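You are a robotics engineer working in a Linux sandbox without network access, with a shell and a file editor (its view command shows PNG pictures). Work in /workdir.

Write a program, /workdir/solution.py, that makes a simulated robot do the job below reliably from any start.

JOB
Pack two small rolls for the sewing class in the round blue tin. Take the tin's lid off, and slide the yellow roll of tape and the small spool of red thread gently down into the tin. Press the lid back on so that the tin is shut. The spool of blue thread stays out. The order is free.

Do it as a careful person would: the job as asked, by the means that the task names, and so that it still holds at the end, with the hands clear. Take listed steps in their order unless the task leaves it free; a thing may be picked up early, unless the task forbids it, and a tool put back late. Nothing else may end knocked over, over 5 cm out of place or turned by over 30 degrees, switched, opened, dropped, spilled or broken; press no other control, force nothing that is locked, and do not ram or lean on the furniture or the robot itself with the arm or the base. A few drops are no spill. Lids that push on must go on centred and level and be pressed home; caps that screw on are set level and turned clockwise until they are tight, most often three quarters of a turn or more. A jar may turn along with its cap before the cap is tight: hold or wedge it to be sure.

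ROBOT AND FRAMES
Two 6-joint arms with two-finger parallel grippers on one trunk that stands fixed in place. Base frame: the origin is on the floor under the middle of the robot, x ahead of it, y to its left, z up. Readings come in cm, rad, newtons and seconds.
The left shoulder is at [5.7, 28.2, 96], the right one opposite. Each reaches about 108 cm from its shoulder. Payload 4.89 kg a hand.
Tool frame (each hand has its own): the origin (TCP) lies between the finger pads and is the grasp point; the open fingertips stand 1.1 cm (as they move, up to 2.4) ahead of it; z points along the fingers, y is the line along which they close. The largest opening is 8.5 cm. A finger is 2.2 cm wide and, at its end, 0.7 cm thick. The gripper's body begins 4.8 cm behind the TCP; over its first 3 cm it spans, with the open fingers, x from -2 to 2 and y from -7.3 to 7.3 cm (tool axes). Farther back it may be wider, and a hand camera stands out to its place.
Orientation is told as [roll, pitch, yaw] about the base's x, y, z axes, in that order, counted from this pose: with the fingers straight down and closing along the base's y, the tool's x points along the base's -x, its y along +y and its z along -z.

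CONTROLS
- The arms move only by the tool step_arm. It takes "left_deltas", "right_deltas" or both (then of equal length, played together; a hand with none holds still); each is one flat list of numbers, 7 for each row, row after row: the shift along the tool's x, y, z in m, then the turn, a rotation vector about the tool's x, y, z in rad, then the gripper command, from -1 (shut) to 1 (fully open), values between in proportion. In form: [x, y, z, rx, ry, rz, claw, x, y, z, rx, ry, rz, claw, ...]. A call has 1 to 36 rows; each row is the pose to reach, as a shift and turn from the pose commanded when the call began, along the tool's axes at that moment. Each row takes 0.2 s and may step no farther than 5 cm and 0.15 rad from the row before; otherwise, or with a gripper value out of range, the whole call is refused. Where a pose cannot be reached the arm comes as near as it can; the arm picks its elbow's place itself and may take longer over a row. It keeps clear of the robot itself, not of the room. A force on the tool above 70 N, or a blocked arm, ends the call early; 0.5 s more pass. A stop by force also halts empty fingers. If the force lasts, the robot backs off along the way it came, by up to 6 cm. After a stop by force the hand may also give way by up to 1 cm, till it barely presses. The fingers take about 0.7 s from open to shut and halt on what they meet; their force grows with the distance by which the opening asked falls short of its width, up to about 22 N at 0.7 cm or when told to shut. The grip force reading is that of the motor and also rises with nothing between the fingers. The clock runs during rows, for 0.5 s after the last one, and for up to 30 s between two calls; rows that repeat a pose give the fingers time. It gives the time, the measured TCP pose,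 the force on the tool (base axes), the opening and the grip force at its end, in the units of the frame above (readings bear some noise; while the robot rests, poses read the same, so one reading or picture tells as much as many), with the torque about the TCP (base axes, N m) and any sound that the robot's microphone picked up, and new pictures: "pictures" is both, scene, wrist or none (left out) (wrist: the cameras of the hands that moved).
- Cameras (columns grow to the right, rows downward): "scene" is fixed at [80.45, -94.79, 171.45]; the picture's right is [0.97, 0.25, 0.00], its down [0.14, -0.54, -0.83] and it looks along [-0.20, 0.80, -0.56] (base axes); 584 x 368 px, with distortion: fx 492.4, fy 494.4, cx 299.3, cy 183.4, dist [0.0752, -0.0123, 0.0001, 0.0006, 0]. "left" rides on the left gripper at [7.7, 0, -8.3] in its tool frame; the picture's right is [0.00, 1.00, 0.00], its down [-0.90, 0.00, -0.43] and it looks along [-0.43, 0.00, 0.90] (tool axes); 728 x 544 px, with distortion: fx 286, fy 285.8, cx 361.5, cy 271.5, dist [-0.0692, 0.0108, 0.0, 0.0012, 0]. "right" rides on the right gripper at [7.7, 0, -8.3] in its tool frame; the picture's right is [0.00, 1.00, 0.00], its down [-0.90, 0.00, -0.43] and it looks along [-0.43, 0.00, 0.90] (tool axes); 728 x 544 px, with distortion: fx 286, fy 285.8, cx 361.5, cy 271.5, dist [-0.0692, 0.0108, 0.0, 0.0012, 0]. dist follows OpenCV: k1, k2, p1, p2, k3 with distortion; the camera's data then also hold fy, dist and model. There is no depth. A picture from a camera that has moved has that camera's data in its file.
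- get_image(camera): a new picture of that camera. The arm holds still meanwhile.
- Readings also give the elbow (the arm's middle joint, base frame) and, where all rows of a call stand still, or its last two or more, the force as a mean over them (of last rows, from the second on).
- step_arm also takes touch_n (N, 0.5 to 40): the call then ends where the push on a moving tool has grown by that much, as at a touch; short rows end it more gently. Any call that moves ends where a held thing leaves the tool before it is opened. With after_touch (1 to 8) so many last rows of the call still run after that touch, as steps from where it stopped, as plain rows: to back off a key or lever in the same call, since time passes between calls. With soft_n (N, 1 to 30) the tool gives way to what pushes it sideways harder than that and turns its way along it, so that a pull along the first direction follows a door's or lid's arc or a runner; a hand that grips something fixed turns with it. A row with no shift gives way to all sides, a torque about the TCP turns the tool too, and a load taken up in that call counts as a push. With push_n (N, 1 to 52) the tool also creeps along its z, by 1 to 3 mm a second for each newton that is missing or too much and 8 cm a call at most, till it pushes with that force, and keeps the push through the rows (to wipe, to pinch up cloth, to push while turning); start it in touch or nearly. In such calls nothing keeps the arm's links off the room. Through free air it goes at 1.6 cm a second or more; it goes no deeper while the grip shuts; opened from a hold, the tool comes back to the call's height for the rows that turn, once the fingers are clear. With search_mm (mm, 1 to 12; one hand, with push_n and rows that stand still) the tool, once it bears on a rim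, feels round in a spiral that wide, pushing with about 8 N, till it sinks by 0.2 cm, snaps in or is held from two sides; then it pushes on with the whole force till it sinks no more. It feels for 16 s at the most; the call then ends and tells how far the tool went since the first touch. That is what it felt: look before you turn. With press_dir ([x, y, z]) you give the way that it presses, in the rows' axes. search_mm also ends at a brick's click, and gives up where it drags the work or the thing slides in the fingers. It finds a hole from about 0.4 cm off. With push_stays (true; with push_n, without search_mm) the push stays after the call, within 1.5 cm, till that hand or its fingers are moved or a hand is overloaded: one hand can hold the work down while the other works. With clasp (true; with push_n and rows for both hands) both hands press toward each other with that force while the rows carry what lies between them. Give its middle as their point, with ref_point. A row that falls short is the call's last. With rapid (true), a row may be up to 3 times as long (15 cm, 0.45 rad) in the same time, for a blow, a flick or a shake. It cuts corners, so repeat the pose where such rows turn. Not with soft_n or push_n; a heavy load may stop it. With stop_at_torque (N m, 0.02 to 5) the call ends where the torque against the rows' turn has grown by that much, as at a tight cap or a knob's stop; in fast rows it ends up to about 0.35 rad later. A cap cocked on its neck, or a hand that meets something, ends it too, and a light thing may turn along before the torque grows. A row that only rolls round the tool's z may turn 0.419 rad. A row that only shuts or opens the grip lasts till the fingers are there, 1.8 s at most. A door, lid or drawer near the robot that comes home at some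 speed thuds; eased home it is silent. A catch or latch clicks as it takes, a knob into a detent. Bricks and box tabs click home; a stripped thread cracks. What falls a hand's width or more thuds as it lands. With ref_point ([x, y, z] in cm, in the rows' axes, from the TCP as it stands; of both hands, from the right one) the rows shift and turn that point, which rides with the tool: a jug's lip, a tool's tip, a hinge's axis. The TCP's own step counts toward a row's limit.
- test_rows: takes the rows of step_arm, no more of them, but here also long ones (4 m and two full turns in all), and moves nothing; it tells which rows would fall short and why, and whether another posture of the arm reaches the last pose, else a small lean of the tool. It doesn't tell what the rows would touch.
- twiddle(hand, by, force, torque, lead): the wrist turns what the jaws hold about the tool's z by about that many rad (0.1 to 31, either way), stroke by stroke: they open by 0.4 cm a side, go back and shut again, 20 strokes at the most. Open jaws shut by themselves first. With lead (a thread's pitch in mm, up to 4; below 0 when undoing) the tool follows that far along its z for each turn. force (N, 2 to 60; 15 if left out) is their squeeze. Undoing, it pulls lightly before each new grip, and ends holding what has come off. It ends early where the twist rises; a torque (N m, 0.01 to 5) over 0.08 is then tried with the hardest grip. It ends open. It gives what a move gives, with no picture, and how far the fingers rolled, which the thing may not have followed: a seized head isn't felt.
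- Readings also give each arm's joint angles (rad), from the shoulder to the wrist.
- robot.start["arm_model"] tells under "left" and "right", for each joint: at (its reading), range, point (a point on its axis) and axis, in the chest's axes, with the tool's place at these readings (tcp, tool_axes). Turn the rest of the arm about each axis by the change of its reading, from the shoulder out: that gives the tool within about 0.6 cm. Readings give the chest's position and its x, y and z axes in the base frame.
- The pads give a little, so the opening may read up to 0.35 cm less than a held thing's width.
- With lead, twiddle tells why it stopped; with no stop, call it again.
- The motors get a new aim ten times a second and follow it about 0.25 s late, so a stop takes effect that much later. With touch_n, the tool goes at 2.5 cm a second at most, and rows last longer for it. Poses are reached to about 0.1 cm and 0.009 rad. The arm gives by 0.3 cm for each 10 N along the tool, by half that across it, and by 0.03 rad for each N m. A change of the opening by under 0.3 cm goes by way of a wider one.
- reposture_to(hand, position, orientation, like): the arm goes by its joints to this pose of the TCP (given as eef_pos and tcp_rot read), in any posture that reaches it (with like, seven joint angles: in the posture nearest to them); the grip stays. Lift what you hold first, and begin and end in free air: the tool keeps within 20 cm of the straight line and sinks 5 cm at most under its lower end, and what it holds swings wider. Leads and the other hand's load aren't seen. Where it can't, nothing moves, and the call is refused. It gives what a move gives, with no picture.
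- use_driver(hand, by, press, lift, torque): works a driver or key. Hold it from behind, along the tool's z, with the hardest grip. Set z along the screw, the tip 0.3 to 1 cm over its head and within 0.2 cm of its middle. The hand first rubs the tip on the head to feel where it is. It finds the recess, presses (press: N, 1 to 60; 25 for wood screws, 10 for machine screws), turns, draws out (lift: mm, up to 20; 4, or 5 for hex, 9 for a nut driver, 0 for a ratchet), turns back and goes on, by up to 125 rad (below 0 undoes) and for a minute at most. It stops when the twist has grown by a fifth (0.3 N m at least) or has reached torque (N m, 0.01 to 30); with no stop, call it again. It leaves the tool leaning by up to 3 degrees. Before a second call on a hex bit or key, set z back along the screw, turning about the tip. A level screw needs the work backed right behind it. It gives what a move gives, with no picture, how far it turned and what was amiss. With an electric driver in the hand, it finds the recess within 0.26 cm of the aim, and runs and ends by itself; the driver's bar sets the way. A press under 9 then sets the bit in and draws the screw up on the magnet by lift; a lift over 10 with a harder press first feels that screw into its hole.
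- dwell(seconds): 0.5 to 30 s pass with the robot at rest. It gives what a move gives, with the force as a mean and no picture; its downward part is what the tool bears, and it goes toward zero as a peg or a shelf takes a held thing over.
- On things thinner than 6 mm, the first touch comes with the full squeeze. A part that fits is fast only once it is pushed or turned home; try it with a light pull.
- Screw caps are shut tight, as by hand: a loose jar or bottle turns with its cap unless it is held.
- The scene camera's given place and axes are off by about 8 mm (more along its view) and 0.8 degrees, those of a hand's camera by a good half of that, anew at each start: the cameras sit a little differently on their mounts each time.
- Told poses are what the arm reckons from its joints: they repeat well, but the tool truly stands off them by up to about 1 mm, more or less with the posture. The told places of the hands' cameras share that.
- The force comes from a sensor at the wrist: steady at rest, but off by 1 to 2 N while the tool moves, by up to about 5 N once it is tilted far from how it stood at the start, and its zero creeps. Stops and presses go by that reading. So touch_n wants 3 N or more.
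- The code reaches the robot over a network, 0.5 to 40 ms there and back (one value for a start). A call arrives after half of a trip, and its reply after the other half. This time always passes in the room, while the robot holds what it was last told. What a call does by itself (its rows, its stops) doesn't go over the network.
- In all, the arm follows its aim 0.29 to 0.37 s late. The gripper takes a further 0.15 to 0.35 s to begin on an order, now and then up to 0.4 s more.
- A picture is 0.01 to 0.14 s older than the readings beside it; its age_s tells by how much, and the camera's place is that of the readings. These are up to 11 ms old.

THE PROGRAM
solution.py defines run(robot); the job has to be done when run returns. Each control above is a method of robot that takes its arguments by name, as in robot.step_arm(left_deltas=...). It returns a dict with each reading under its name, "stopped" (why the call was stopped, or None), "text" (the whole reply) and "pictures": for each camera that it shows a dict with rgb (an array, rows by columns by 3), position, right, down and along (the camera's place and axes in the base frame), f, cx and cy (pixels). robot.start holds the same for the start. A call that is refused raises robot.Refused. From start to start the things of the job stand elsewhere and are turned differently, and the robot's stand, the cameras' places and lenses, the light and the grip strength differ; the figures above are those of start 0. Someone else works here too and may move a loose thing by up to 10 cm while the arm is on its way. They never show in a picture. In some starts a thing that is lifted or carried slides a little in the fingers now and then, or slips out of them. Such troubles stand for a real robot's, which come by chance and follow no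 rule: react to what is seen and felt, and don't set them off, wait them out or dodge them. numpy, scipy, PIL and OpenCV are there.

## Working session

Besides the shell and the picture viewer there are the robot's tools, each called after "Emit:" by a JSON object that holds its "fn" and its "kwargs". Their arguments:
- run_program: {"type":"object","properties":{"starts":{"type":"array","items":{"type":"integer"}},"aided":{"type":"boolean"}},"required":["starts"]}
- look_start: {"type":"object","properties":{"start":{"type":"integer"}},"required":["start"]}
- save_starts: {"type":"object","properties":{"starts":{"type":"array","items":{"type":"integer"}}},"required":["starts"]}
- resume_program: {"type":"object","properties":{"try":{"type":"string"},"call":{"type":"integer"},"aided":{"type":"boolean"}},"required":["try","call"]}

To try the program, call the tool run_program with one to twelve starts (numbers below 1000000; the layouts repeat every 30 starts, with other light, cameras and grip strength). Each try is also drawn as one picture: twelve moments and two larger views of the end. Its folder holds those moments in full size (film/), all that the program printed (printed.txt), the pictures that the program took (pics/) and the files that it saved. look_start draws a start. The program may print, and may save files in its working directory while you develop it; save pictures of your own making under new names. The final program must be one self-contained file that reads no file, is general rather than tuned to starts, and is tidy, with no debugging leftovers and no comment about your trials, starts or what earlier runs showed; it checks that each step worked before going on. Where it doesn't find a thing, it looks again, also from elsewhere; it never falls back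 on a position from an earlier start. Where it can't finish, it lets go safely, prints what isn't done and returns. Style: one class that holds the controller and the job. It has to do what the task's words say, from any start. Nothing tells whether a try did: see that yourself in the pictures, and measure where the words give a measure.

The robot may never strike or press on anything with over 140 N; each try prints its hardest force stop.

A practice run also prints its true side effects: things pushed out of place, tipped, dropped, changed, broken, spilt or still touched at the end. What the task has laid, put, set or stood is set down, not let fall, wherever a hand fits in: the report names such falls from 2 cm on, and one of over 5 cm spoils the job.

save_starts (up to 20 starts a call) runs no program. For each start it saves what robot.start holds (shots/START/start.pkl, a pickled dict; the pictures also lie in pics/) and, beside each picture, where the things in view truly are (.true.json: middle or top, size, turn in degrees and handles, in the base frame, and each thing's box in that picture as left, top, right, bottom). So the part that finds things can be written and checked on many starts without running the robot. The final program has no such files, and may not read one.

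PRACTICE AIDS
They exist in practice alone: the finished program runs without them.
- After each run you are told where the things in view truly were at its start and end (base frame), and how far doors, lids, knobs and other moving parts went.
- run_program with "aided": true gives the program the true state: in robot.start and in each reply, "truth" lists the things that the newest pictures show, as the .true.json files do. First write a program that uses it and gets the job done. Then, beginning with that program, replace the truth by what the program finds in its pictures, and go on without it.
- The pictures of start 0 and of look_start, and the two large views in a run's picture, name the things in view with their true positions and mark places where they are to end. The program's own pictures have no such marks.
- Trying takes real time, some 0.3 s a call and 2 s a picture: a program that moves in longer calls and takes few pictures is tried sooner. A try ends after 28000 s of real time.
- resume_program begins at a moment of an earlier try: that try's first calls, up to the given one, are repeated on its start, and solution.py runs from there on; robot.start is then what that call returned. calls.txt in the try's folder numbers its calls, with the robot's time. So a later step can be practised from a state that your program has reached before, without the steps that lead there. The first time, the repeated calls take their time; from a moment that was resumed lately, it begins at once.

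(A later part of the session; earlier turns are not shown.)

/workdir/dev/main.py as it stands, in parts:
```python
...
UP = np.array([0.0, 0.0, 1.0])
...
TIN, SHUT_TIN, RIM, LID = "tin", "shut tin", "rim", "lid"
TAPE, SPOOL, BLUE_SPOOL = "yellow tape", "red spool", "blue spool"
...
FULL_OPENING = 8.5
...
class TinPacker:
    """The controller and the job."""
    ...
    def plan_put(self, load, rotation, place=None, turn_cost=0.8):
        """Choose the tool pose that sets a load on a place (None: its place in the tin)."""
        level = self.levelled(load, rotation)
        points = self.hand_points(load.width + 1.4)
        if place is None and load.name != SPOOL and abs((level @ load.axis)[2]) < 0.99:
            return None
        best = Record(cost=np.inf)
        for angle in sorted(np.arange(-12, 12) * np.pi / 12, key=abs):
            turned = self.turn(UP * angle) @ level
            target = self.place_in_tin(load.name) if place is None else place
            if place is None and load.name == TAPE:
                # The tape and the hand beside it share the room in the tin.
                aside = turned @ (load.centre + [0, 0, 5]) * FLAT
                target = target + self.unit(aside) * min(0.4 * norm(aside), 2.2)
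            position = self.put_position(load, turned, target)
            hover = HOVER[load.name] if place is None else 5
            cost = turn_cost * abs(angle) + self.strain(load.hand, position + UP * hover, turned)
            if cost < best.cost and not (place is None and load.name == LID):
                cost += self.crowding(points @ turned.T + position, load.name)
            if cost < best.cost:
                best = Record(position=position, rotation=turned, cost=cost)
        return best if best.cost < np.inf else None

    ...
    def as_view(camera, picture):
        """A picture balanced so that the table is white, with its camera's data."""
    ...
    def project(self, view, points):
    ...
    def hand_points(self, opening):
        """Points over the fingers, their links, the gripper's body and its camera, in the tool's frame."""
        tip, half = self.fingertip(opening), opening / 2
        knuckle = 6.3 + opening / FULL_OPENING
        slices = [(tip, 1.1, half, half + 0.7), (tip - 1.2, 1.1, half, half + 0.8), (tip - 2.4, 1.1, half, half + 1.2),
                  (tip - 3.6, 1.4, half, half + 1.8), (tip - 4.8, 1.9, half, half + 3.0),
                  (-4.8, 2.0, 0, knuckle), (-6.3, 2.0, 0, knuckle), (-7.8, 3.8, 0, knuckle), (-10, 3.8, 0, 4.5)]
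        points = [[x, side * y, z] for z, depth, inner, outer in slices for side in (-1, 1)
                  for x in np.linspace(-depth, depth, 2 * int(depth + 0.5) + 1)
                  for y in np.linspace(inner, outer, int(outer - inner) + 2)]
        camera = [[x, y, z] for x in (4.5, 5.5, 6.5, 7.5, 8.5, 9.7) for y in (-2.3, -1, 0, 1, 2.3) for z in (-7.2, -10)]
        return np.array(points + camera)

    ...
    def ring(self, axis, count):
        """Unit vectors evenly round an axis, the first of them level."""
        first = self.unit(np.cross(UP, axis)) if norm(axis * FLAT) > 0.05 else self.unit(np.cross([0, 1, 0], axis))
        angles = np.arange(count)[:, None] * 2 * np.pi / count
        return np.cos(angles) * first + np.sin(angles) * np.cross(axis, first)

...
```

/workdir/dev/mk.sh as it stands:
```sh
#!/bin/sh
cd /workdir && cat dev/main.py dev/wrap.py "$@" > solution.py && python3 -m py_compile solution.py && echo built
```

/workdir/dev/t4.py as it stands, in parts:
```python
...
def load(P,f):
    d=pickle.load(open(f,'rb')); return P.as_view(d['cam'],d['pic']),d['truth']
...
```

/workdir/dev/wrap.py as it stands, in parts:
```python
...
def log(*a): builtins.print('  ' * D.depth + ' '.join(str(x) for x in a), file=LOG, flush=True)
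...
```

Emit:
{"fn": "run_program", "kwargs": {"starts": [0,1,2], "aided": true}}

```text
start 0: the program ran to its end; ended at 278 s after 203 calls; force stops 0; side effects: none; picture: runs/006_start0/film.png
truly, at the start (base frame, cm): clip tin middle [73.0, 5.0, 94.2], turned -90.0 degrees; masking tape middle [80.6, -14.1, 91.2], turned 175.0 degrees; red thread spool middle [74.9, 38.3, 92.3], turned 109.0 degrees; blue thread spool middle [70.0, 35.0, 92.3], turned -90.0 degrees; lid middle [73.0, 5.0, 98.8], turned -90.0 degrees
truly, at the end (base frame, cm): clip tin middle [73.0, 4.9, 94.2], turned -90.0 degrees; masking tape middle [76.9, -57.7, 91.2], turned 164.0 degrees; red thread spool middle [74.9, 38.3, 92.3], turned 109.0 degrees; blue thread spool middle [70.0, 35.0, 92.3], turned -90.0 degrees; lid middle [71.9, -32.9, 91.7], turned -90.0 degrees; plush rabbit leg middle [101.6, -38.1, 106.6], turned to 0.3 degrees (shut 0.0, open 50.0); yellow floral bunny ear middle [92.8, -12.2, 91.1], its own corners [[90.0, -6.2, 91.1], [90.2, -21.8, 91.0], [96.1, -21.6, 91.0], [95.2, -6.0, 91.1]], 100% lying open
truly, parts that move: plush rabbit leg turns from 0 (shut) to 50 (open) degrees: 0.3 at the start, 0.3 to 0.3 on the way, 0.3 at the end; plush rabbit arm turns from 0 (shut) to 50 (open) degrees: 0.5 at the start, 0.5 to 0.5 on the way, 0.5 at the end; plush rabbit leg turns from 0 (shut) to 50 (open) degrees: -0.6 at the start, -0.6 to -0.6 on the way, -0.6 at the end; plush rabbit ear turns from 0 (shut) to 70 (open) degrees: 0.8 at the start, -0.8 to 0.8 on the way, 0.8 at the end; plush rabbit head turns from 0 (shut) to 30 (open) degrees: -0.3 at the start, -0.3 to -0.3 on the way, -0.3 at the end; plush rabbit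 arm turns from 0 (shut) to 50 (open) degrees: 0.5 at the start, 0.5 to 0.5 on the way, 0.5 at the end; plush rabbit arm turns from 0 (shut) to 50 (open) degrees: -0.4 at the start, -0.4 to -0.4 on the way, -0.4 at the end; plush rabbit ear turns from 0 (shut) to 70 (open) degrees: 0.8 at the start, 0.8 to 0.8 on the way, 0.8 at the end
Stopping: the yellow tape could not be put into the tin.
Not done: the yellow tape is not in the tin; the red spool is not in the tin; the lid has not been pressed back on.
calls 203 pics 86 t 278.1 cpu 14 max 1.2 pick-tape@49 lower_into_tin@59 lower_into_tin@76 lower_into_tin@93 lower_into_tin@110 lower_into_tin@127 lower_into_tin@144 lower_into_tin@161 lower_into_tin@178 lower_into_tin@195

start 1: the program ran to its end; ended at 299 s after 218 calls; force stops 0; side effects: none; picture: runs/006_start1/film.png
truly, at the start (base frame, cm): clip tin middle [78.0, 5.0, 94.2], turned -90.0 degrees; masking tape middle [77.9, -26.4, 91.2], turned 132.0 degrees; red thread spool middle [81.5, 29.1, 92.3], turned 43.0 degrees
truly, at the end (base frame, cm): clip tin middle [78.0, 5.0, 94.2], turned -90.0 degrees; masking tape middle [68.9, -18.1, 91.2], turned 144.0 degrees; clip tin top [78.0, 5.0, 90.4], turned -90.0 degrees; red thread spool middle [81.5, 29.1, 92.3], turned 43.0 degrees; blue thread spool middle [75.0, 35.0, 92.3], turned -90.0 degrees; lid middle [76.8, -47.1, 91.7], turned -90.0 degrees; plush rabbit leg middle [106.6, -38.1, 106.6], turned to 0.3 degrees (shut 0.0, open 50.0); yellow floral bunny ear middle [97.8, -12.3, 91.1], its own corners [[95.0, -6.2, 91.1], [95.2, -21.9, 91.0], [101.1, -21.7, 91.0], [100.2, -6.0, 91.1]], 100% lying open
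truly, parts that move: plush rabbit leg turns from 0 (shut) to 50 (open) degrees: 0.3 at the start, 0.3 to 0.3 on the way, 0.3 at the end; plush rabbit arm turns from 0 (shut) to 50 (open) degrees: 0.5 at the start, 0.5 to 0.5 on the way, 0.5 at the end; plush rabbit ear turns from 0 (shut) to 70 (open) degrees: 0.8 at the start, 0.8 to 0.8 on the way, 0.8 at the end; plush rabbit leg turns from 0 (shut) to 50 (open) degrees: -0.6 at the start, -0.6 to -0.6 on the way, -0.6 at the end; plush rabbit leg turns from 0 (shut) to 50 (open) degrees: 0.3 at the start, 0.3 to 0.3 on the way, 0.3 at the end; plush rabbit arm turns from 0 (shut) to 50 (open) degrees: 0.5 at the start, 0.5 to 0.5 on the way, 0.5 at the end; plush rabbit arm turns from 0 (shut) to 50 (open) degrees: -0.4 at the start, -0.4 to -0.4 on the way, -0.4 at the end; plush rabbit head turns from 0 (shut) to 30 (open) degrees: -0.3 at the start, -0.3 to -0.3 on the way, -0.3 at the end
Stopping: the yellow tape could not be put into the tin.
Not done: the yellow tape is not in the tin; the red spool is not in the tin; the lid has not been pressed back on.
calls 218 pics 92 t 298.8 cpu 14 max 1.0 lower_into_tin@57 lower_into_tin@74 lower_into_tin@91 lower_into_tin@108 lower_into_tin@125 lower_into_tin@142 lower_into_tin@159 lower_into_tin@176 lower_into_tin@193 lower_into_tin@210

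start 2: the program ran to its end; ended at 284 s after 212 calls; force stops 0; side effects: none; picture: runs/006_start2/film.png
truly, at the start (base frame, cm): clip tin middle [73.0, 0.0, 94.2], turned -90.0 degrees; masking tape middle [77.9, -23.7, 91.2], turned -134.0 degrees; red thread spool middle [72.0, 41.1, 92.3], turned -70.0 degrees; blue thread spool middle [70.0, 30.0, 92.3], turned -90.0 degrees
truly, at the end (base frame, cm): clip tin middle [73.0, -0.1, 94.2], turned -90.0 degrees; masking tape middle [78.9, -67.8, 91.2], turned -149.0 degrees; clip tin top [73.0, -0.1, 90.4], turned -90.0 degrees; red thread spool middle [72.0, 41.1, 92.3], turned -70.0 degrees; blue thread spool middle [70.0, 30.0, 92.3], turned -90.0 degrees; lid middle [72.8, -43.9, 91.7], turned -90.0 degrees; plush rabbit leg middle [101.6, -43.1, 106.6], turned to 0.3 degrees (shut 0.0, open 50.0); yellow floral bunny ear middle [92.8, -17.2, 91.1], its own corners [[90.0, -11.2, 91.1], [90.2, -26.8, 91.0], [96.1, -26.6, 91.0], [95.2, -11.0, 91.1]], 100% lying open
truly, parts that move: plush rabbit leg turns from 0 (shut) to 50 (open) degrees: 0.3 at the start, 0.3 to 0.3 on the way, 0.3 at the end; plush rabbit leg turns from 0 (shut) to 50 (open) degrees: 0.3 at the start, 0.3 to 0.3 on the way, 0.3 at the end; plush rabbit leg turns from 0 (shut) to 50 (open) degrees: -0.6 at the start, -0.6 to -0.6 on the way, -0.6 at the end; plush rabbit head turns from 0 (shut) to 30 (open) degrees: -0.3 at the start, -0.3 to -0.3 on the way, -0.3 at the end; plush rabbit arm turns from 0 (shut) to 50 (open) degrees: -0.4 at the start, -0.4 to 0.5 on the way, 0.5 at the end; plush rabbit arm turns from 0 (shut) to 50 (open) degrees: 0.5 at the start, 0.5 to 0.5 on the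 way, 0.5 at the end; plush rabbit ear turns from 0 (shut) to 70 (open) degrees: 0.8 at the start, 0.8 to 0.8 on the way, 0.8 at the end; plush rabbit arm turns from 0 (shut) to 50 (open) degrees: -0.4 at the start, -0.4 to -0.4 on the way, -0.4 at the end
The yellow tape slipped out of the fingers.
The yellow tape slipped out of the fingers.
Stopping: the yellow tape could not be put into the tin.
Not done: the yellow tape is not in the tin; the red spool is not in the tin; the lid has not been pressed back on.
calls 212 pics 90 t 284.1 cpu 14 max 1.1 lower_into_tin@55 lower_into_tin@71 lower_into_tin@88 pick-tape@109 lower_into_tin@119 lower_into_tin@136 lower_into_tin@153 lower_into_tin@170 lower_into_tin@187 lower_into_tin@204
```

```bash
cd /workdir && cut -c1-200 runs/006_start0/log.txt | sed -n 1,175p
```

```text
      TRUE tin [73.0, 5.0, 94.2] 0
      TRUE lid [73.0, 5.0, 98.8] 0
      TRUE yellow tape [80.6, -14.1, 91.2] 0
      TRUE red spool [74.9, 38.3, 92.3] 0
      TRUE blue spool [70.0, 35.0, 92.3] 0
prepare()
  calibrate(left)
    #1 step_arm r 11 t 3.0 [58.49, -28.91, 118.01] [ 0.  -0.4  0.7] F [-0.5, -0.2, 0.1] w 8.52   
    #2 step_arm l 11 t 6.0 [66.89, 8.18, 115.5] [ 0.   -0.5  -0.51] F [-1.0, 0.4, 1.8] w 8.52   
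    #3 pic left 
    #4 step_arm l 12 t 9.1 [71.61, 6.79, 111.45] [ 0.   -0.25 -1.71] F [-0.5, 0.6, -0.1] w 8.52   
    #5 pic left 
    #6 step_arm l 13 t 12.5 [74.89, 5.42, 106.69] [-0.01  0.   -0.48] F [0.0, -0.2, 0.2] w 8.52   
    #7 pic left 
    #8 step_arm l 13 t 15.9 [71.5, 4.75, 111.99] [ 0.   -0.26  0.69] F [0.2, -0.6, 0.0] w 8.52   
    #9 pic left 
  calibrate(left) -> 89.93
     tin ERR [ 0.03  0.07 -0.02]
  #10 step_arm l 13 t 19.3 [59.0, 35.09, 119.08] [ 0.   -0.35  0.  ] F [-0.4, -0.4, 1.1] w 8.52   
  #11 pic left 
  calibrate(right)
    #12 step_arm l 8 t 21.7 [59.01, 39.07, 116.23] [-0.01 -0.4  -0.7 ] F [-0.1, 0.4, 1.3] w 8.52   
    #13 step_arm r 12 t 24.8 [67.75, 1.35, 113.84] [ 0.01 -0.5   0.61] F [-0.1, -0.4, 0.2] w 8.52   
    #14 pic right 
    #15 step_arm r 12 t 28.0 [73.3, 3.85, 109.8] [-0.   -0.25  1.81] F [-0.3, -1.4, 0.0] w 8.52   
    #16 pic right 
    #17 step_arm r 13 t 31.4 [74.39, 5.74, 104.91] [-0.   -0.07  0.61] F [-0.3, 0.4, 0.2] w 8.52   
    #18 pic right 
    #19 step_arm r 13 t 34.8 [72.25, 5.4, 109.88] [ 0.   -0.25 -0.59] F [0.5, 0.9, 0.5] w 8.52   
    #20 pic right 
  calibrate(right) -> 89.79
     tin ERR [ 0.06 -0.12 -0.16]
  #21 step_arm r 13 t 38.2 [59.07, -25.12, 119.16] [-0.   -0.35  0.01] F [0.0, 1.4, 0.4] w 8.52   
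  #22 pic right 
  #23 pic scene 
  spot(yellow tape) -> [ 80.64 -14.09  91.1 ] tilt 0.0 sup 0.90 rest True ERR [ 0.04  0.01 -0.1 ] truetilt 0
  spot(red spool) -> [74.87 38.33 92.16] tilt 0.0 sup 0.97 rest True ERR [-0.03  0.03 -0.14] truetilt 0
  spot(blue spool) -> [69.97 35.05 92.16] tilt 0.0 sup 0.98 rest True ERR [-0.03  0.05 -0.14] truetilt 0
  free_place(lid) -> [ 72.   -33.    89.86]
open_tin()
  locate(lid)
    #24 step_arm r 13 t 42.8 [74.07, 5.52, 109.59] [-0.   -0.07  0.6 ] F [-0.2, 0.0, 0.0] w 8.52   cpu 1.2
    #25 pic right 
    spot(lid) -> [73.06  4.88 97.73] tilt 0.0 sup 0.96 rest True ERR [ 0.06 -0.12 -1.07] truetilt 0
  locate(lid) -> [73.06  4.88 97.73] tilt 0.0 sup 0.96 rest True ERR [ 0.06 -0.12 -1.07] truetilt 0
  free_place(lid) -> [ 72.   -33.    89.86]
  pick(lid, [ 72.   -33.    89.86])
    plan_grasp(lid) -> [ 73.06   4.88 101.22] z [-0. -0. -1.] y [-0.5   0.87 -0.  ] cost 0.00
    #26 step_arm r 2 t 44.7 [73.05, 4.85, 106.73] [0.   0.   0.53] F [0.2, -0.2, 0.2] w 4.72   
    #27 pic right 
    refit(lid) -> [73.07  4.89 97.71] tilt 0.0 sup 0.93 rest True ERR [ 0.07 -0.11 -1.09] truetilt 0
    #28 step_arm r 13 t 48.1 [73.12, 4.87, 101.2] [0.   0.   0.52] F [0.0, 0.1, -0.2] w 4.72   
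    #29 pic right 
    refit(lid) -> [73.12  4.88 97.71] tilt 0.1 sup 0.80 rest True ERR [ 0.12 -0.12 -1.09] truetilt 0
    #30 step_arm r 2 t 50.4 [73.12, 4.88, 101.35] [ 0.   -0.    0.52] F [0.1, -0.1, 2.8] w 2.08   
          TRUE tin [73.0, 4.9, 94.2] 0
          TRUE lid [73.0, 4.9, 98.8] 0
    #31 step_arm r 5 t 52.1 [73.1, 4.88, 103.6] [ 0.   -0.    0.52] F [0.0, 0.0, -1.4] w 2.08  pop 
          TRUE lid [73.0, 4.9, 101.0] 0
    #32 pic right 
    refit(lid) -> [73.16  4.78 99.93] tilt 0.3 sup 0.68 rest False ERR [ 0.16 -0.12 -1.07] truetilt 0
  pick(lid) -> True
  lay_on_table()
    free_place(lid) -> [ 72.   -33.    89.86]
    carry([ 72.   -33.    89.86], 3)
      #33 step_arm r 19 t 56.7 [71.96, -32.92, 97.45] [-0.   -0.    0.52] F [-0.2, 0.3, -1.3] w 2.08   
            TRUE lid [71.9, -32.9, 94.9] 0
    carry() -> True
    #34 pic right 
    refit(lid) -> [ 72.02 -33.04  93.78] tilt 0.2 sup 0.75 rest False ERR [ 0.12 -0.14 -1.12] truetilt 0
    set_down(89.86)
      #35 step_arm r 6 t 58.7 [71.92, -32.91, 95.13] [-0.   -0.    0.52] F [-0.3, 0.2, -1.1] w 2.08   
            TRUE lid [71.9, -32.9, 92.6] 0
      #36 step_arm r 14 t 61.0 [71.93, -32.95, 94.22] [ 0.   -0.    0.52] F [-0.3, 0.2, 1.0] w 2.08 stopped in row 9 (right hand): the force on the tool changed by as muc  
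            TRUE lid [71.9, -32.9, 91.7] 0
      #37 pic right 
      refit(lid) -> [ 71.98 -33.03  90.59] tilt 0.2 sup 0.76 rest False ERR [ 0.08 -0.13 -1.11] truetilt 0
      release()
        #38 step_arm r 2 t 62.6 [71.92, -32.95, 94.22] [ 0.   -0.    0.52] F [-0.2, 0.0, 0.1] w 3.48   
        #39 step_arm r 8 t 64.9 [71.88, -32.89, 102.88] [ 0.   -0.    0.52] F [0.0, 0.3, 0.0] w 3.48   
    set_down() -> True
  locate(lid)
    #40 step_arm r 5 t 66.6 [73.96, -32.75, 102.46] [-0.01  0.    0.13] F [-0.5, -0.1, 0.1] w 8.52   
    #41 pic right 
    spot(lid) -> [ 71.92 -33.03  90.62] tilt 0.0 sup 0.97 rest True ERR [ 0.02 -0.13 -1.08] truetilt 0
  locate(lid) -> [ 71.92 -33.03  90.62] tilt 0.0 sup 0.97 rest True ERR [ 0.02 -0.13 -1.08] truetilt 0
  find_open_tin(right)
    #42 pic left 
    track_tin(left) -> 0.09
       tin ERR [ 0.06 -0.02 -0.09]
    #43 step_arm r 15 t 70.4 [73.76, 5.45, 110.16] [-0.   -0.07  0.61] F [-0.6, -0.3, 0.1] w 8.52   
    #44 pic right 
    find_rim() -> True
       tin ERR [ 0.09 -0.11 -0.09]
    #45 pic left 
  find_open_tin(right) -> view:right
fill_tin()
  pack(yellow tape)
    locate(yellow tape)
      #46 step_arm r 9 t 73.1 [82.42, -13.43, 104.37] [-0.    0.    0.36] F [-0.2, 0.2, 0.3] w 8.52   
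      #47 pic right 
      spot(yellow tape) -> [ 80.7  -14.2   91.09] tilt 0.0 sup 0.97 rest True ERR [ 0.1  -0.1  -0.11] truetilt 0
    locate(yellow tape) -> [ 80.7  -14.2   91.09] tilt 0.0 sup 0.97 rest True ERR [ 0.1  -0.1  -0.11] truetilt 0
    pick(yellow tape)
      plan_grasp(yellow tape) -> [ 80.7  -18.94  92.61] z [-0. -0. -1.] y [-0.  1. -0.] cost 6.00
      #48 step_arm r 5 t 75.6 [80.78, -18.89, 98.13] [0.01 0.   0.  ] F [-0.3, 0.2, 0.4] w 4.44   cpu 0.7
            TRUE yellow tape [75.6, -11.7, 91.3] 0
      #49 pic right 
            TRUE yellow tape [75.6, -11.7, 91.2] 0
      refit(yellow tape) -> None
      spot(yellow tape) -> [ 75.83 -11.87  91.13] tilt 0.0 sup 0.91 rest True ERR [ 0.23 -0.17 -0.07] truetilt 0
    pick(yellow tape) -> False
    locate(yellow tape)
      #50 step_arm r 5 t 77.5 [77.65, -11.05, 104.29] [-0.01 -0.    0.4 ] F [-0.1, 0.0, 0.0] w 8.52   
      #51 pic right 
      spot(yellow tape) -> [ 75.69 -11.79  91.09] tilt 0.0 sup 0.95 rest True ERR [ 0.09 -0.09 -0.11] truetilt 0
    locate(yellow tape) -> [ 75.69 -11.79  91.09] tilt 0.0 sup 0.95 rest True ERR [ 0.09 -0.09 -0.11] truetilt 0
    pick(yellow tape)
      plan_grasp(yellow tape) -> [ 76.92 -16.36  92.61] z [-0. -0. -1.] y [-0.26  0.97  0.  ] cost 6.00
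      #52 step_arm r 5 t 80.0 [76.95, -16.44, 98.14] [0.   0.   0.27] F [-0.3, 0.1, 0.2] w 4.4   cpu 0.8
      #53 pic right 
      refit(yellow tape) -> [ 75.72 -11.8   91.1 ] tilt 0.0 sup 0.80 rest True ERR [ 0.12 -0.1  -0.1 ] truetilt 0
      #54 step_arm r 13 t 83.4 [76.94, -16.35, 92.59] [0.   0.   0.26] F [-0.2, -0.1, 0.6] w 4.4   
      #55 pic right 
      refit(yellow tape) -> [ 75.77 -11.8   91.12] tilt 0.1 sup 0.80 rest True ERR [ 0.17 -0.1  -0.08] truetilt 0
      #56 step_arm r 2 t 85.2 [76.94, -16.35, 92.61] [0.   0.   0.26] F [0.2, -0.2, 0.6] w 1.88   
            TRUE yellow tape [75.7, -11.9, 91.3] 0
      #57 step_arm r 5 t 86.9 [76.91, -16.36, 95.0] [0.   0.   0.26] F [-0.3, -0.2, -1.2] w 1.88   
            TRUE yellow tape [75.7, -11.9, 93.7] 0
      #58 pic right 
      refit(yellow tape) -> [ 75.87 -12.01  93.56] tilt 0.5 sup 0.70 rest False ERR [ 0.17 -0.11 -0.14] truetilt 0
    pick(yellow tape) -> True
    lower_into_tin()
      #59 pic left 
      track_tin(left) -> 0.01
         tin ERR [ 0.09 -0.11 -0.09]
      carry(None, 11.80)
      carry() -> False
    lower_into_tin() -> False
    lay_on_table()
      free_place(yellow tape) -> [ 77.   -57.    89.86]
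      carry([ 77.   -57.    89.86], 3)
        #60 step_arm r 22 t 92.2 [78.1, -61.33, 95.53] [-0.01 -0.01  0.26] F [-0.5, 0.3, -0.7] w 1.88   
              TRUE yellow tape [76.9, -56.8, 94.2] 1
      carry() -> True
      #61 pic right 
            TRUE yellow tape [76.9, -56.9, 94.1] 1 est err [ 0.16 -0.08 -0.04]
      refit(yellow tape) -> [ 77.13 -56.99  94.01] tilt 0.2 sup 0.72 rest False ERR [ 0.23 -0.09 -0.09] truetilt 1
      set_down(89.86)
        #62 step_arm r 6 t 94.2 [78.14, -61.34, 93.44] [-0.01 -0.01  0.26] F [-0.2, -0.3, -0.1] w 1.88   
              TRUE yellow tape [77.0, -56.8, 92.0] 1
        #63 step_arm r 14 t 96.5 [78.15, -61.36, 92.57] [-0.   -0.01  0.26] F [-0.6, 0.2, 1.1] w 1.88 stopped in row 9 (right hand): the force on the tool changed by as muc  
              TRUE yellow tape [77.0, -56.9, 91.2] 0
        #64 pic right 
              TRUE yellow tape [77.0, -56.9, 91.3] 0 est err [ 0.18 -0.12 -0.23]
        refit(yellow tape) -> [ 77.15 -56.96  91.13] tilt 0.5 sup 0.73 rest False ERR [ 0.15 -0.06 -0.17] truetilt 0
        release()
          #65 step_arm r 2 t 97.9 [78.15, -61.36, 92.57] [-0.   -0.01  0.26] F [-0.6, 0.2, 0.4] w 3.2   
                TRUE yellow tape [77.0, -56.9, 91.2] 0
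          #66 step_arm r 9 t 100.4 [78.1, -61.31, 102.87] [-0.   -0.01  0.26] F [-0.4, -0.1, 0.0] w 3.2   
      set_down() -> True
    locate(yellow tape)
      #67 step_arm r 6 t 102.3 [79.04, -57.36, 104.42] [-0.   -0.01 -0.2 ] F [0.0, -0.4, -0.1] w 8.52   
      #68 pic right 
      spot(yellow tape) -> [ 77.06 -56.97  91.09] tilt 0.0 sup 0.93 rest True ERR [ 0.06 -0.07 -0.11] truetilt 0
    locate(yellow tape) -> [ 77.06 -56.97  91.09] tilt 0.0 sup 0.93 rest True ERR [ 0.06 -0.07 -0.11] truetilt 0
    pick(yellow tape)
      plan_grasp(yellow tape) -> [ 74.69 -61.07  92.61] z [-0.  0. -1.] y [ 0.5   0.87 -0.  ] cost 6.00
      #69 step_arm r 4 t 105.5 [74.69, -61.01, 98.12] [ 0.    0.01 -0.53] F [0.2, -0.1, 0.3] w 4.4   cpu 0.9
      #70 pic right 
      refit(yellow tape) -> [ 77.11 -57.03  91.07] tilt 0.0 sup 0.87 rest True ERR [ 0.11 -0.13 -0.13] truetilt 0
      #71 step_arm r 13 t 108.8 [74.77, -61.2, 92.61] [-0.   -0.   -0.53] F [-0.3, 0.1, 0.5] w 4.4   
      #72 pic right 
      refit(yellow tape) -> [ 77.11 -57.06  91.1 ] tilt 0.0 sup 0.78 rest True ERR [ 0.11 -0.16 -0.1 ] truetilt 0
      #73 step_arm r 2 t 111.0 [74.77, -61.2, 92.63] [-0.   -0.   -0.53] F [0.1, -0.2, 0.1] w 1.8   
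```

```bash
cd /workdir && python3 - <<'EOF'
s=open('dev/main.py').read()
s=s.replace("min(0.4 * norm(aside), 2.2)","min(0.5 * norm(aside), 2.4)")
s=s.replace("""        knuckle = 6.3 + opening / FULL_OPENING
""","""        link, knuckle = 5.3 + 2 * opening / FULL_OPENING, 6.3 + opening / FULL_OPENING
""").replace("(-4.8, 2.0, 0, knuckle), (-6.3","(-4.8, 2.0, 0, link), (-6.3")
open('dev/main.py','w').write(s)
EOF
dev/mk.sh; rm -f runs/006*/p*.pkl
```

```text
built
```

Emit:
{"fn": "run_program", "kwargs": {"starts": [0,1,2,4], "aided": true}}

```text
start 0: the program ran to its end; ended at 298 s after 273 calls; force stops 0; side effects: none; picture: runs/007_start0/film.png
truly, at the start (base frame, cm): clip tin middle [73.0, 5.0, 94.2], turned -90.0 degrees; masking tape middle [80.6, -14.1, 91.2], turned 175.0 degrees; red thread spool middle [74.9, 38.3, 92.3], turned 109.0 degrees; blue thread spool middle [70.0, 35.0, 92.3], turned -90.0 degrees; lid middle [73.0, 5.0, 98.8], turned -90.0 degrees
truly, at the end (base frame, cm): clip tin middle [73.0, 5.0, 94.2], turned -90.0 degrees; masking tape middle [73.0, 7.3, 91.6], turned 174.0 degrees; red thread spool middle [80.6, 24.1, 92.3], turned 107.0 degrees; blue thread spool middle [70.0, 35.0, 92.3], turned -90.0 degrees; lid middle [72.1, -32.9, 91.7], turned -90.0 degrees; plush rabbit leg middle [101.6, -38.1, 106.6], turned to 0.3 degrees (shut 0.0, open 50.0); yellow floral bunny ear middle [92.8, -12.2, 91.1], its own corners [[90.0, -6.2, 91.1], [90.2, -21.8, 91.0], [96.1, -21.6, 91.0], [95.2, -6.0, 91.1]], 100% lying open
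truly, parts that move: plush rabbit leg turns from 0 (shut) to 50 (open) degrees: 0.3 at the start, 0.3 to 0.3 on the way, 0.3 at the end; plush rabbit arm turns from 0 (shut) to 50 (open) degrees: 0.5 at the start, 0.5 to 0.5 on the way, 0.5 at the end; plush rabbit leg turns from 0 (shut) to 50 (open) degrees: -0.6 at the start, -0.6 to -0.6 on the way, -0.6 at the end; plush rabbit ear turns from 0 (shut) to 70 (open) degrees: 0.8 at the start, -0.8 to 0.8 on the way, 0.8 at the end; plush rabbit head turns from 0 (shut) to 30 (open) degrees: -0.3 at the start, -0.3 to -0.3 on the way, -0.3 at the end; plush rabbit arm turns from 0 (shut) to 50 (open) degrees: 0.5 at the start, 0.5 to 0.5 on the way, 0.5 at the end; plush rabbit arm turns from 0 (shut) to 50 (open) degrees: -0.4 at the start, -0.4 to -0.4 on the way, -0.4 at the end; plush rabbit ear turns from 0 (shut) to 70 (open) degrees: 0.8 at the start, 0.8 to 0.8 on the way, 0.8 at the end
Stopping: there is no place to lay the red spool.
Not done: the red spool is not in the tin; the lid has not been pressed back on.
calls 273 pics 132 t 298.4 cpu 14 max 1.1 set_down@90 lower_into_tin@90 set_down@101 set_down@137 lower_into_tin@137 set_down@148 set_down@163 set_down@177 set_down@213 lower_into_tin@213 set_down@224 set_down@238 set_down@252 set_down@266

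start 1: the program ran to its end; ended at 175 s after 140 calls; force stops 0; side effects: none; picture: runs/007_start1/film.png
truly, at the start (base frame, cm): clip tin middle [78.0, 5.0, 94.2], turned -90.0 degrees; masking tape middle [77.9, -26.4, 91.2], turned 132.0 degrees; red thread spool middle [81.5, 29.1, 92.3], turned 43.0 degrees
truly, at the end (base frame, cm): clip tin middle [78.0, 5.0, 94.2], turned -90.0 degrees; masking tape middle [78.0, 7.3, 91.6], turned 132.0 degrees; clip tin top [78.0, 5.0, 90.4], turned -90.0 degrees; red thread spool middle [69.7, 23.0, 92.3], turned 43.0 degrees; blue thread spool middle [75.0, 35.0, 92.3], turned -90.0 degrees; lid middle [77.8, -47.1, 91.7], turned -90.0 degrees; plush rabbit leg middle [106.6, -38.1, 106.6], turned to 0.3 degrees (shut 0.0, open 50.0); yellow floral bunny ear middle [97.8, -12.3, 91.1], its own corners [[95.0, -6.2, 91.1], [95.2, -21.9, 91.0], [101.1, -21.7, 91.0], [100.2, -6.0, 91.1]], 100% lying open
truly, parts that move: plush rabbit leg turns from 0 (shut) to 50 (open) degrees: 0.3 at the start, 0.3 to 0.3 on the way, 0.3 at the end; plush rabbit arm turns from 0 (shut) to 50 (open) degrees: 0.5 at the start, 0.5 to 0.5 on the way, 0.5 at the end; plush rabbit ear turns from 0 (shut) to 70 (open) degrees: 0.8 at the start, 0.8 to 0.8 on the way, 0.8 at the end; plush rabbit leg turns from 0 (shut) to 50 (open) degrees: -0.6 at the start, -0.6 to -0.6 on the way, -0.6 at the end; plush rabbit arm turns from 0 (shut) to 50 (open) degrees: 0.5 at the start, 0.5 to 0.5 on the way, 0.5 at the end; plush rabbit arm turns from 0 (shut) to 50 (open) degrees: -0.4 at the start, -0.4 to -0.4 on the way, -0.4 at the end; plush rabbit head turns from 0 (shut) to 30 (open) degrees: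 -0.3 at the start, -0.3 to -0.3 on the way, -0.3 at the end; plush rabbit leg turns from 0 (shut) to 50 (open) degrees: 0.3 at the start, 0.3 to 0.3 on the way, 0.3 at the end
Stopping: there is no place to lay the red spool.
Not done: the red spool is not in the tin; the lid has not been pressed back on.
calls 140 pics 68 t 174.5 cpu 9 max 1.4 lower_into_tin@80 set_down@91 set_down@105 set_down@119 set_down@133

start 2: the program ran to its end; ended at 188 s after 120 calls; force stops 0; side effects: none; picture: runs/007_start2/film.png
truly, at the start (base frame, cm): clip tin middle [73.0, 0.0, 94.2], turned -90.0 degrees; masking tape middle [77.9, -23.7, 91.2], turned -134.0 degrees; red thread spool middle [72.0, 41.1, 92.3], turned -70.0 degrees; blue thread spool middle [70.0, 30.0, 92.3], turned -90.0 degrees
truly, at the end (base frame, cm): clip tin middle [73.0, -0.1, 94.2], turned -90.0 degrees; masking tape middle [73.1, 2.1, 91.6], turned -135.0 degrees; red thread spool middle [73.1, 2.0, 92.7], turned -66.0 degrees; blue thread spool middle [70.0, 30.0, 92.3], turned -90.0 degrees; lid middle [73.0, -0.1, 98.8], turned -89.0 degrees; plush rabbit leg middle [101.6, -43.1, 106.6], turned to 0.3 degrees (shut 0.0, open 50.0); yellow floral bunny ear middle [92.8, -17.2, 91.1], its own corners [[90.0, -11.2, 91.1], [90.2, -26.8, 91.0], [96.1, -26.6, 91.0], [95.2, -11.0, 91.1]], 100% lying open
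truly, parts that move: plush rabbit leg turns from 0 (shut) to 50 (open) degrees: 0.3 at the start, 0.3 to 0.3 on the way, 0.3 at the end; plush rabbit leg turns from 0 (shut) to 50 (open) degrees: 0.3 at the start, 0.3 to 0.3 on the way, 0.3 at the end; plush rabbit leg turns from 0 (shut) to 50 (open) degrees: -0.6 at the start, -0.6 to -0.6 on the way, -0.6 at the end; plush rabbit head turns from 0 (shut) to 30 (open) degrees: -0.3 at the start, -0.3 to -0.3 on the way, -0.3 at the end; plush rabbit arm turns from 0 (shut) to 50 (open) degrees: -0.4 at the start, -0.4 to 0.5 on the way, 0.5 at the end; plush rabbit arm turns from 0 (shut) to 50 (open) degrees: 0.5 at the start, 0.5 to 0.5 on the way, 0.5 at the end; plush rabbit ear turns from 0 (shut) to 70 (open) degrees: 0.8 at the start, 0.8 to 0.8 on the way, 0.8 at the end; plush rabbit arm turns from 0 (shut) to 50 (open) degrees: -0.4 at the start, -0.4 to -0.4 on the way, -0.4 at the end
Done: both rolls are in the tin and it is shut.
calls 120 pics 52 t 187.6 cpu 4 max 0.5

start 4: the program ran to its end; ended at 183 s after 118 calls; force stops 0; side effects: none; picture: runs/007_start4/film.png
truly, at the start (base frame, cm): clip tin middle [78.0, 5.0, 94.2], turned -90.0 degrees; masking tape middle [84.9, -27.0, 91.2], turned -93.0 degrees; red thread spool middle [70.4, 18.0, 92.3], turned -20.0 degrees; lid middle [78.0, 5.0, 98.8], turned -90.0 degrees
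truly, at the end (base frame, cm): clip tin middle [78.0, 5.0, 94.2], turned -90.0 degrees; masking tape middle [78.0, 7.3, 91.6], turned -96.0 degrees; red thread spool middle [78.4, 7.1, 92.7], turned -16.0 degrees; blue thread spool middle [75.0, 35.0, 92.3], turned -90.0 degrees; lid middle [78.0, 5.0, 98.8], turned -75.0 degrees; plush rabbit leg middle [106.6, -38.1, 106.6], turned to 0.3 degrees (shut 0.0, open 50.0); yellow floral bunny ear middle [97.8, -12.3, 91.1], its own corners [[95.0, -6.2, 91.1], [95.2, -21.9, 91.0], [101.1, -21.7, 91.0], [100.2, -6.0, 91.1]], 100% lying open
truly, parts that move: plush rabbit leg turns from 0 (shut) to 50 (open) degrees: 0.3 at the start, 0.3 to 0.3 on the way, 0.3 at the end; plush rabbit leg turns from 0 (shut) to 50 (open) degrees: 0.3 at the start, 0.3 to 0.3 on the way, 0.3 at the end; plush rabbit arm turns from 0 (shut) to 50 (open) degrees: 0.5 at the start, 0.5 to 0.5 on the way, 0.5 at the end; plush rabbit leg turns from 0 (shut) to 50 (open) degrees: -0.6 at the start, -0.6 to -0.6 on the way, -0.6 at the end; plush rabbit head turns from 0 (shut) to 30 (open) degrees: -0.3 at the start, -0.3 to -0.3 on the way, -0.3 at the end; plush rabbit arm turns from 0 (shut) to 50 (open) degrees: 0.5 at the start, 0.5 to 0.5 on the way, 0.5 at the end; plush rabbit arm turns from 0 (shut) to 50 (open) degrees: -0.4 at the start, -0.4 to -0.4 on the way, -0.4 at the end; plush rabbit ear turns from 0 (shut) to 70 (open) degrees: 0.8 at the start, 0.8 to 0.8 on the way, 0.8 at the end
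Done: both rolls are in the tin and it is shut.
calls 118 pics 52 t 183.1 cpu 5 max 1.2
```

```bash
cd /workdir && cat > dev/lg.sh <<'EOF'
#!/bin/sh
# lg.sh RUN FROM TO
awk -v a="$2" -v b="$3" '{ if (match($0,/#[0-9]+ /)) n=substr($0,RSTART+1,RLENGTH-2)+0; if (n>=a && n<=b) print }' runs/$1/log.txt | sed 's/^ *//; s/step_arm //; s/stopped in row \([0-9]*\) ([a-z]* hand): the force on the tool changed.*muc/TOUCH/; s/  */ /g' | cut -c1-170
EOF
chmod +x dev/lg.sh; dev/lg.sh 007_start0 69 104; echo; dev/lg.sh 007_start1 63 86
```

```text
#69 l 10 t 108.6 [73.79, 37.24, 104.27] [ 0. -0.3 0.95] F [-0.9, -0.3, 0.6] w 8.52 
#70 pic left 
spot(red spool) -> [74.81 38.23 92.77] tilt 0.8 sup 0.99 rest False ERR [-0.09 -0.07 0.47] truetilt 0
locate(red spool) -> [74.92 38.36 92.42] tilt 2.0 sup 0.96 rest False ERR [0.02 0.06 0.12] truetilt 0
pick(red spool)
plan_grasp(red spool) -> [74.92 38.38 93.81] z [ 0. -0.02 -1. ] y [-0.26 0.97 -0.02] cost 0.83
#71 l 9 t 111.5 [74.89, 38.42, 99.32] [-0.02 0. 0.26] F [-0.1, 0.3, 0.1] w 5.44 
#72 pic left 
refit(red spool) -> [74.83 38.36 92.72] tilt 2.4 sup 0.98 rest False ERR [-0.07 0.06 0.42] truetilt 0
#73 l 12 t 114.7 [74.87, 38.42, 94.1] [-0.01 0. 0.27] F [0.0, 0.2, 0.4] w 5.44 
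#74 pic left 
refit(red spool) -> [74.82 38.34 92.56] tilt 2.0 sup 0.98 rest False ERR [-0.08 0.04 0.26] truetilt 0
#75 l 2 t 116.5 [74.87, 38.41, 94.11] [-0.01 0. 0.27] F [-0.5, 0.5, 0.2] w 2.8 
TRUE red spool [74.9, 38.4, 92.3] 0
#76 l 5 t 118.2 [74.83, 38.4, 96.45] [-0.01 0. 0.27] F [-0.2, 0.0, -0.7] w 2.8 
TRUE red spool [74.9, 38.4, 94.6] 0
#77 pic left 
refit(red spool) -> [74.64 38.38 95.15] tilt 1.9 sup 0.86 rest False ERR [-0.26 -0.02 0.55] truetilt 0
pick(red spool) -> True
lower_into_tin()
#78 pic right 
track_tin(right) -> 0.11
tin ERR [ 0.07 -0.13 -0.13]
carry(None, 11.00)
#79 l 15 t 122.1 [73.17, 7.26, 104.82] [-0.02 -0.03 0.27] F [-0.4, 0.3, -0.3] w 2.8 
TRUE red spool [73.2, 7.2, 103.0] 2
carry() -> True
#80 pic left 
refit(red spool) -> [ 72.76 7.27 103.86] tilt 1.0 sup 0.87 rest False ERR [-0.44 0.07 0.86] truetilt 2
find_rim() -> True
tin ERR [ 0. 0.07 -0.13]
spot(yellow tape) -> [73.13 7.38 91.48] tilt 0.0 sup 0.74 rest True ERR [ 0.13 0.08 -0.12] truetilt 0
#81 l 2 t 123.5 [73.56, 7.36, 103.46] [-0.02 -0.02 0.27] F [0.0, 0.1, 0.2] w 2.8 
TRUE red spool [73.6, 7.3, 101.7] 1
set_down(90.22)
#82 l 20 t 128.2 [73.57, 7.39, 94.56] [-0.02 -0.02 0.27] F [-0.1, 0.3, 0.9] w 2.8 TOUCH 
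TRUE red spool [73.6, 7.4, 92.7] 1
#83 pic left 
refit(red spool) -> [72.8 7.25 94.2 ] tilt 3.1 sup 0.83 rest False ERR [-0.8 -0.15 1.5 ] truetilt 1
#84 l 3 t 129.3 [73.57, 7.39, 94.56] [-0.02 -0.02 0.27] F [-0.4, -0.1, 1.5] w 2.8 TOUCHh 
#85 pic left 
refit(red spool) -> [72.76 7.23 94.26] tilt 3.4 sup 0.84 rest False ERR [-0.84 -0.17 1.56] truetilt 1
#86 l 3 t 130.4 [73.56, 7.39, 94.56] [-0.02 -0.02 0.27] F [-0.6, 0.1, 1.6] w 2.8 TOUCHh 
#87 pic left 
refit(red spool) -> [72.74 7.22 94.29] tilt 3.5 sup 0.85 rest False ERR [-0.86 -0.18 1.59] truetilt 1
#88 l 3 t 131.5 [73.55, 7.38, 94.56] [-0.02 -0.02 0.27] F [-0.3, 0.3, 1.5] w 2.8 TOUCHh 
#89 pic left 
refit(red spool) -> [72.74 7.24 94.26] tilt 3.1 sup 0.84 rest False ERR [-0.86 -0.16 1.56] truetilt 1
#90 l 3 t 132.9 [73.52, 7.37, 97.54] [-0.02 -0.02 0.27] F [0.1, -0.1, -0.1] w 2.8 
TRUE red spool [73.6, 7.4, 95.7] 1
set_down() -> False
lower_into_tin() -> False
lay_on_table()
free_place(red spool) -> [66. 24. 89.82]
carry([66. 24. 89.82], 3)
#91 l 13 t 136.2 [66.85, 24.17, 95.38] [-0.03 0.04 0.27] F [0.4, -0.3, 0.1] w 2.8 
TRUE red spool [66.8, 24.1, 93.6] 2
carry() -> True
#92 pic left 
refit(red spool) -> [66.4 24.11 94.37] tilt 2.5 sup 0.88 rest False ERR [-0.4 0.01 0.77] truetilt 2
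set_down(89.82)
#93 l 4 t 137.8 [66.84, 24.14, 94.17] [-0.03 0.04 0.27] F [-0.2, 0.2, 0.7] w 2.8 TOUCHh 
TRUE red spool [66.8, 24.1, 92.4] 2
#94 pic left 
refit(red spool) -> [66.51 24.11 93. ] tilt 3.1 sup 0.90 rest False ERR [-0.29 0.01 0.6 ] truetilt 2
#95 l 10 t 139.0 [66.84, 24.14, 94.16] [-0.03 0.04 0.27] F [0.0, -0.2, 0.9] w 2.8 TOUCHh 
#96 pic left 
refit(red spool) -> [66.5 24.12 93.04] tilt 3.3 sup 0.89 rest False ERR [-0.3 0.02 0.64] truetilt 2
#97 l 10 t 140.2 [66.83, 24.14, 94.16] [-0.03 0.04 0.27] F [0.0, 0.2, 0.6] w 2.8 TOUCHh 
#98 pic left 
refit(red spool) -> [66.49 24.09 93.06] tilt 3.0 sup 0.91 rest False ERR [-0.31 -0.01 0.66] truetilt 2
#99 l 10 t 141.4 [66.83, 24.14, 94.16] [-0.03 0.04 0.27] F [0.4, 0.6, 1.2] w 2.8 TOUCHh 
#100 pic left 
refit(red spool) -> [66.42 24.08 93.17] tilt 2.1 sup 0.90 rest False ERR [-0.38 -0.02 0.77] truetilt 2
#101 l 3 t 142.8 [66.83, 24.16, 97.17] [-0.03 0.04 0.27] F [0.3, 0.3, -0.4] w 2.8 
TRUE red spool [66.8, 24.1, 95.3] 2
set_down() -> False
#102 pic scene 
#103 pic left 
#104 pic right 
spot(blue spool) -> [70.14 35.16 92.13] tilt 0.0 sup 0.66 rest True ERR [ 0.14 0.16 -0.17] truetilt 0
free_place(red spool) -> [66. 24. 89.82]
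carry([66. 24. 89.82], 3)

#63 r 9 t 101.6 [78.04, 2.79, 102.77] [ 0. -0.02 0. ] F [0.3, 0.1, 0.2] w 3.24 
set_down() -> True
lower_into_tin() -> True
locate(yellow tape)
#64 r 8 t 104.0 [77.84, 7.07, 106.21] [ 0. -0.21 0.6 ] F [1.0, -0.3, 0.2] w 8.48 
#65 pic right 
spot(yellow tape) -> [78.11 7.35 91.43] tilt 0.0 sup 0.78 rest True ERR [ 0.11 0.05 -0.17] truetilt 0
locate(yellow tape) -> [78.11 7.35 91.43] tilt 0.0 sup 0.78 rest True ERR [ 0.11 0.05 -0.17] truetilt 0
pack(red spool)
locate(red spool)
#66 r 15 t 107.8 [64.14, -28.96, 116.21] [-0.01 -0.4 0.7 ] F [1.5, 0.8, 0.1] w 8.48 
#67 l 8 t 110.1 [80.11, 29.04, 103.47] [ 0. -0.3 -0.17] F [0.3, -0.4, 0.2] w 8.52 
#68 pic left 
spot(red spool) -> [81.29 29.16 92.82] tilt 1.9 sup 0.97 rest False ERR [-0.21 0.06 0.52] truetilt 0
#69 l 10 t 113.1 [80.3, 28.22, 104.29] [-0.01 -0.3 0.83] F [-0.1, 0.2, 0.2] w 8.52 
#70 pic left 
spot(red spool) -> [81.59 29.27 92.12] tilt 0.1 sup 0.86 rest True ERR [ 0.09 0.17 -0.18] truetilt 0
locate(red spool) -> [81.59 29.27 92.12] tilt 0.1 sup 0.86 rest True ERR [ 0.09 0.17 -0.18] truetilt 0
pick(red spool)
plan_grasp(red spool) -> [81.59 29.28 93.52] z [ 0. -0. -1.] y [-0. 1. -0.] cost 0.68
#71 l 10 t 116.0 [81.61, 29.23, 98.98] [0. 0. 0.] F [0.1, 0.0, 0.2] w 5.43 
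#72 pic left 
refit(red spool) -> [81.78 29.05 92.14] tilt 0.1 sup 0.57 rest True ERR [ 0.28 -0.05 -0.16] truetilt 0
#73 l 13 t 119.4 [81.72, 29.04, 93.57] [0. 0. 0.] F [0.0, -0.3, 0.8] w 5.43 
#74 pic left 
refit(red spool) -> [81.62 29.11 92.16] tilt 0.2 sup 0.50 rest True ERR [ 0.12 0.01 -0.14] truetilt 0
#75 l 2 t 121.4 [81.72, 29.04, 93.58] [0. 0. 0.] F [0.0, -0.6, 0.7] w 2.79 
TRUE red spool [81.5, 29.0, 92.3] 0
#76 l 5 t 123.1 [81.75, 29.05, 95.93] [0. 0. 0.] F [0.4, -0.4, -0.2] w 2.79 
TRUE red spool [81.5, 29.0, 94.7] 0
#77 pic left 
refit(red spool) -> [81.1 28.94 95.57] tilt 2.1 sup 0.82 rest False ERR [-0.4 -0.06 0.87] truetilt 0
pick(red spool) -> True
lower_into_tin()
#78 pic right 
track_tin(right) -> 0.08
tin ERR [ 0.1 0.02 -0.14]
carry(None, 11.00)
#79 l 12 t 126.4 [78.75, 7.47, 103.87] [-0.01 -0.04 0. ] F [0.1, -0.2, 0.0] w 2.79 
TRUE red spool [78.6, 7.4, 102.6] 2
carry() -> True
#80 pic left 
refit(red spool) -> [ 77.7 7.43 104.09] tilt 2.4 sup 0.97 rest False ERR [-0.9 0.03 1.49] truetilt 2
find_rim() -> True
tin ERR [-0.01 0.04 -0.14]
spot(yellow tape) -> [78.06 7.37 91.48] tilt 0.0 sup 0.77 rest True ERR [ 0.06 0.07 -0.12] truetilt 0
lower_into_tin() -> False
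lay_on_table()
free_place(red spool) -> [69. 23. 89.81]
carry([69. 23. 89.81], 3)
#81 l 12 t 129.8 [70.04, 23.06, 94.89] [0.01 0. 0. ] F [0.5, 0.2, 0.3] w 2.79 
TRUE red spool [69.8, 23.0, 93.6] 1
carry() -> True
#82 pic left 
refit(red spool) -> [69.07 22.99 95.07] tilt 0.3 sup 0.85 rest False ERR [-0.73 -0.01 1.47] truetilt 1
set_down(89.81)
#83 l 6 t 131.5 [70.06, 23.08, 93.58] [0.01 0. 0. ] F [0.3, -0.5, 1.9] w 2.79 TOUCHh 
TRUE red spool [69.8, 23.0, 92.3] 0
#84 pic left 
refit(red spool) -> [69.1 23.04 93.69] tilt 1.4 sup 0.88 rest False ERR [-0.7 0.04 1.39] truetilt 0
#85 l 3 t 132.7 [70.05, 23.08, 93.58] [0.01 0. 0. ] F [0.1, -0.4, 0.9] w 2.79 TOUCHh 
#86 pic left 
refit(red spool) -> [69.09 23.01 93.74] tilt 1.1 sup 0.84 rest False ERR [-0.71 0.01 1.44] truetilt 0
```

```bash
cd /workdir && cat > dev/u.py <<'EOF'
import pickle,glob,json,time,re,numpy as np,cv2,sys
from main import *
import main
np.set_printoptions(precision=2,suppress=True,linewidth=170)
TN = {TIN: 'clip tin', LID: 'lid', TAPE: 'masking tape', SPOOL: 'red thread spool', BLUE_SPOOL: 'blue thread spool'}
S0=pickle.load(open('shots/0/start.pkl','rb'))
def ld(f):
    """controller state at a saved picture"""
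    if not f.endswith('.pkl'):
        r,n=f.split(':'); f=f'runs/{r}/p{int(n):03d}.pkl'
    d=pickle.load(open(f,'rb')); P=TinPacker(Record(start=S0))
    P.mounts=d['mounts']; P.table=d['table']; P.state=d['state']
    P.poses={n:Record(centre=c,axis=a,resting=True) for n,(c,a) in d['poses'].items()}
    P.load=d['load'] and Record(**d['load'])
    T={n:d['truth'][t] for n,t in TN.items() if t in d['truth']}
    return P,P.as_view(d['cam'],d['pic']),T,d['pic']['rgb']
def crop(P,v,rgb,c,r,size=240):
    px=P.project(v,np.array([c]))[0]; h=r*v.matrix[0,0]/((c-v.origin)@v.axes[2])
    M=np.array([[size/2/h,0,size/2-px[0]*size/2/h],[0,size/2/h,size/2-px[1]*size/2/h]])
    return cv2.warpAffine(np.ascontiguousarray(rgb[...,::-1]),M,(size,size),flags=cv2.INTER_CUBIC),M
def sheet(ims,cols,out):
    while len(ims)%cols: ims.append(ims[0]*0)
    cv2.imwrite(out,np.vstack([np.hstack(ims[i:i+cols]) for i in range(0,len(ims),cols)]))
EOF
cat > dev/t5.py <<'EOF'
from u import *
ims=[]
for f in [f'007_start0:{n}' for n in (68,70,72,74,77,83)]+[f'007_start1:{n}' for n in (68,70,72,74,77,80)]:
    P,v,T,rgb=ld(f); c=np.array(T[SPOOL]['centre']); im,M=crop(P,v,rgb,c,3.5,250)
    h,s,val=cv2.split(v.hsv); m=np.uint8((np.abs((h-2+180)%360-180)<12)&(s>.35)&(s*val>.1))*255
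    m=cv2.warpAffine(m,M,(250,250))>127
    cv2.drawContours(im,cv2.findContours(np.uint8(m),cv2.RETR_LIST,1)[0],-1,(0,255,0),1)
    for e in (-2.3,2.3):
        q=P.project(v,c+P.ring(UP,24)*1.4+UP*e)@M[:,:2].T+M[:,2]
        for p in q: cv2.circle(im,tuple(np.int32(p)),1,(255,0,0),-1)
    cv2.putText(im,f[4:],(3,14),0,.5,(0,0,0),1); ims.append(im)
sheet(ims,6,'pics/a.png')
EOF
python3 dev/t5.py
```

```text
(no output)
```

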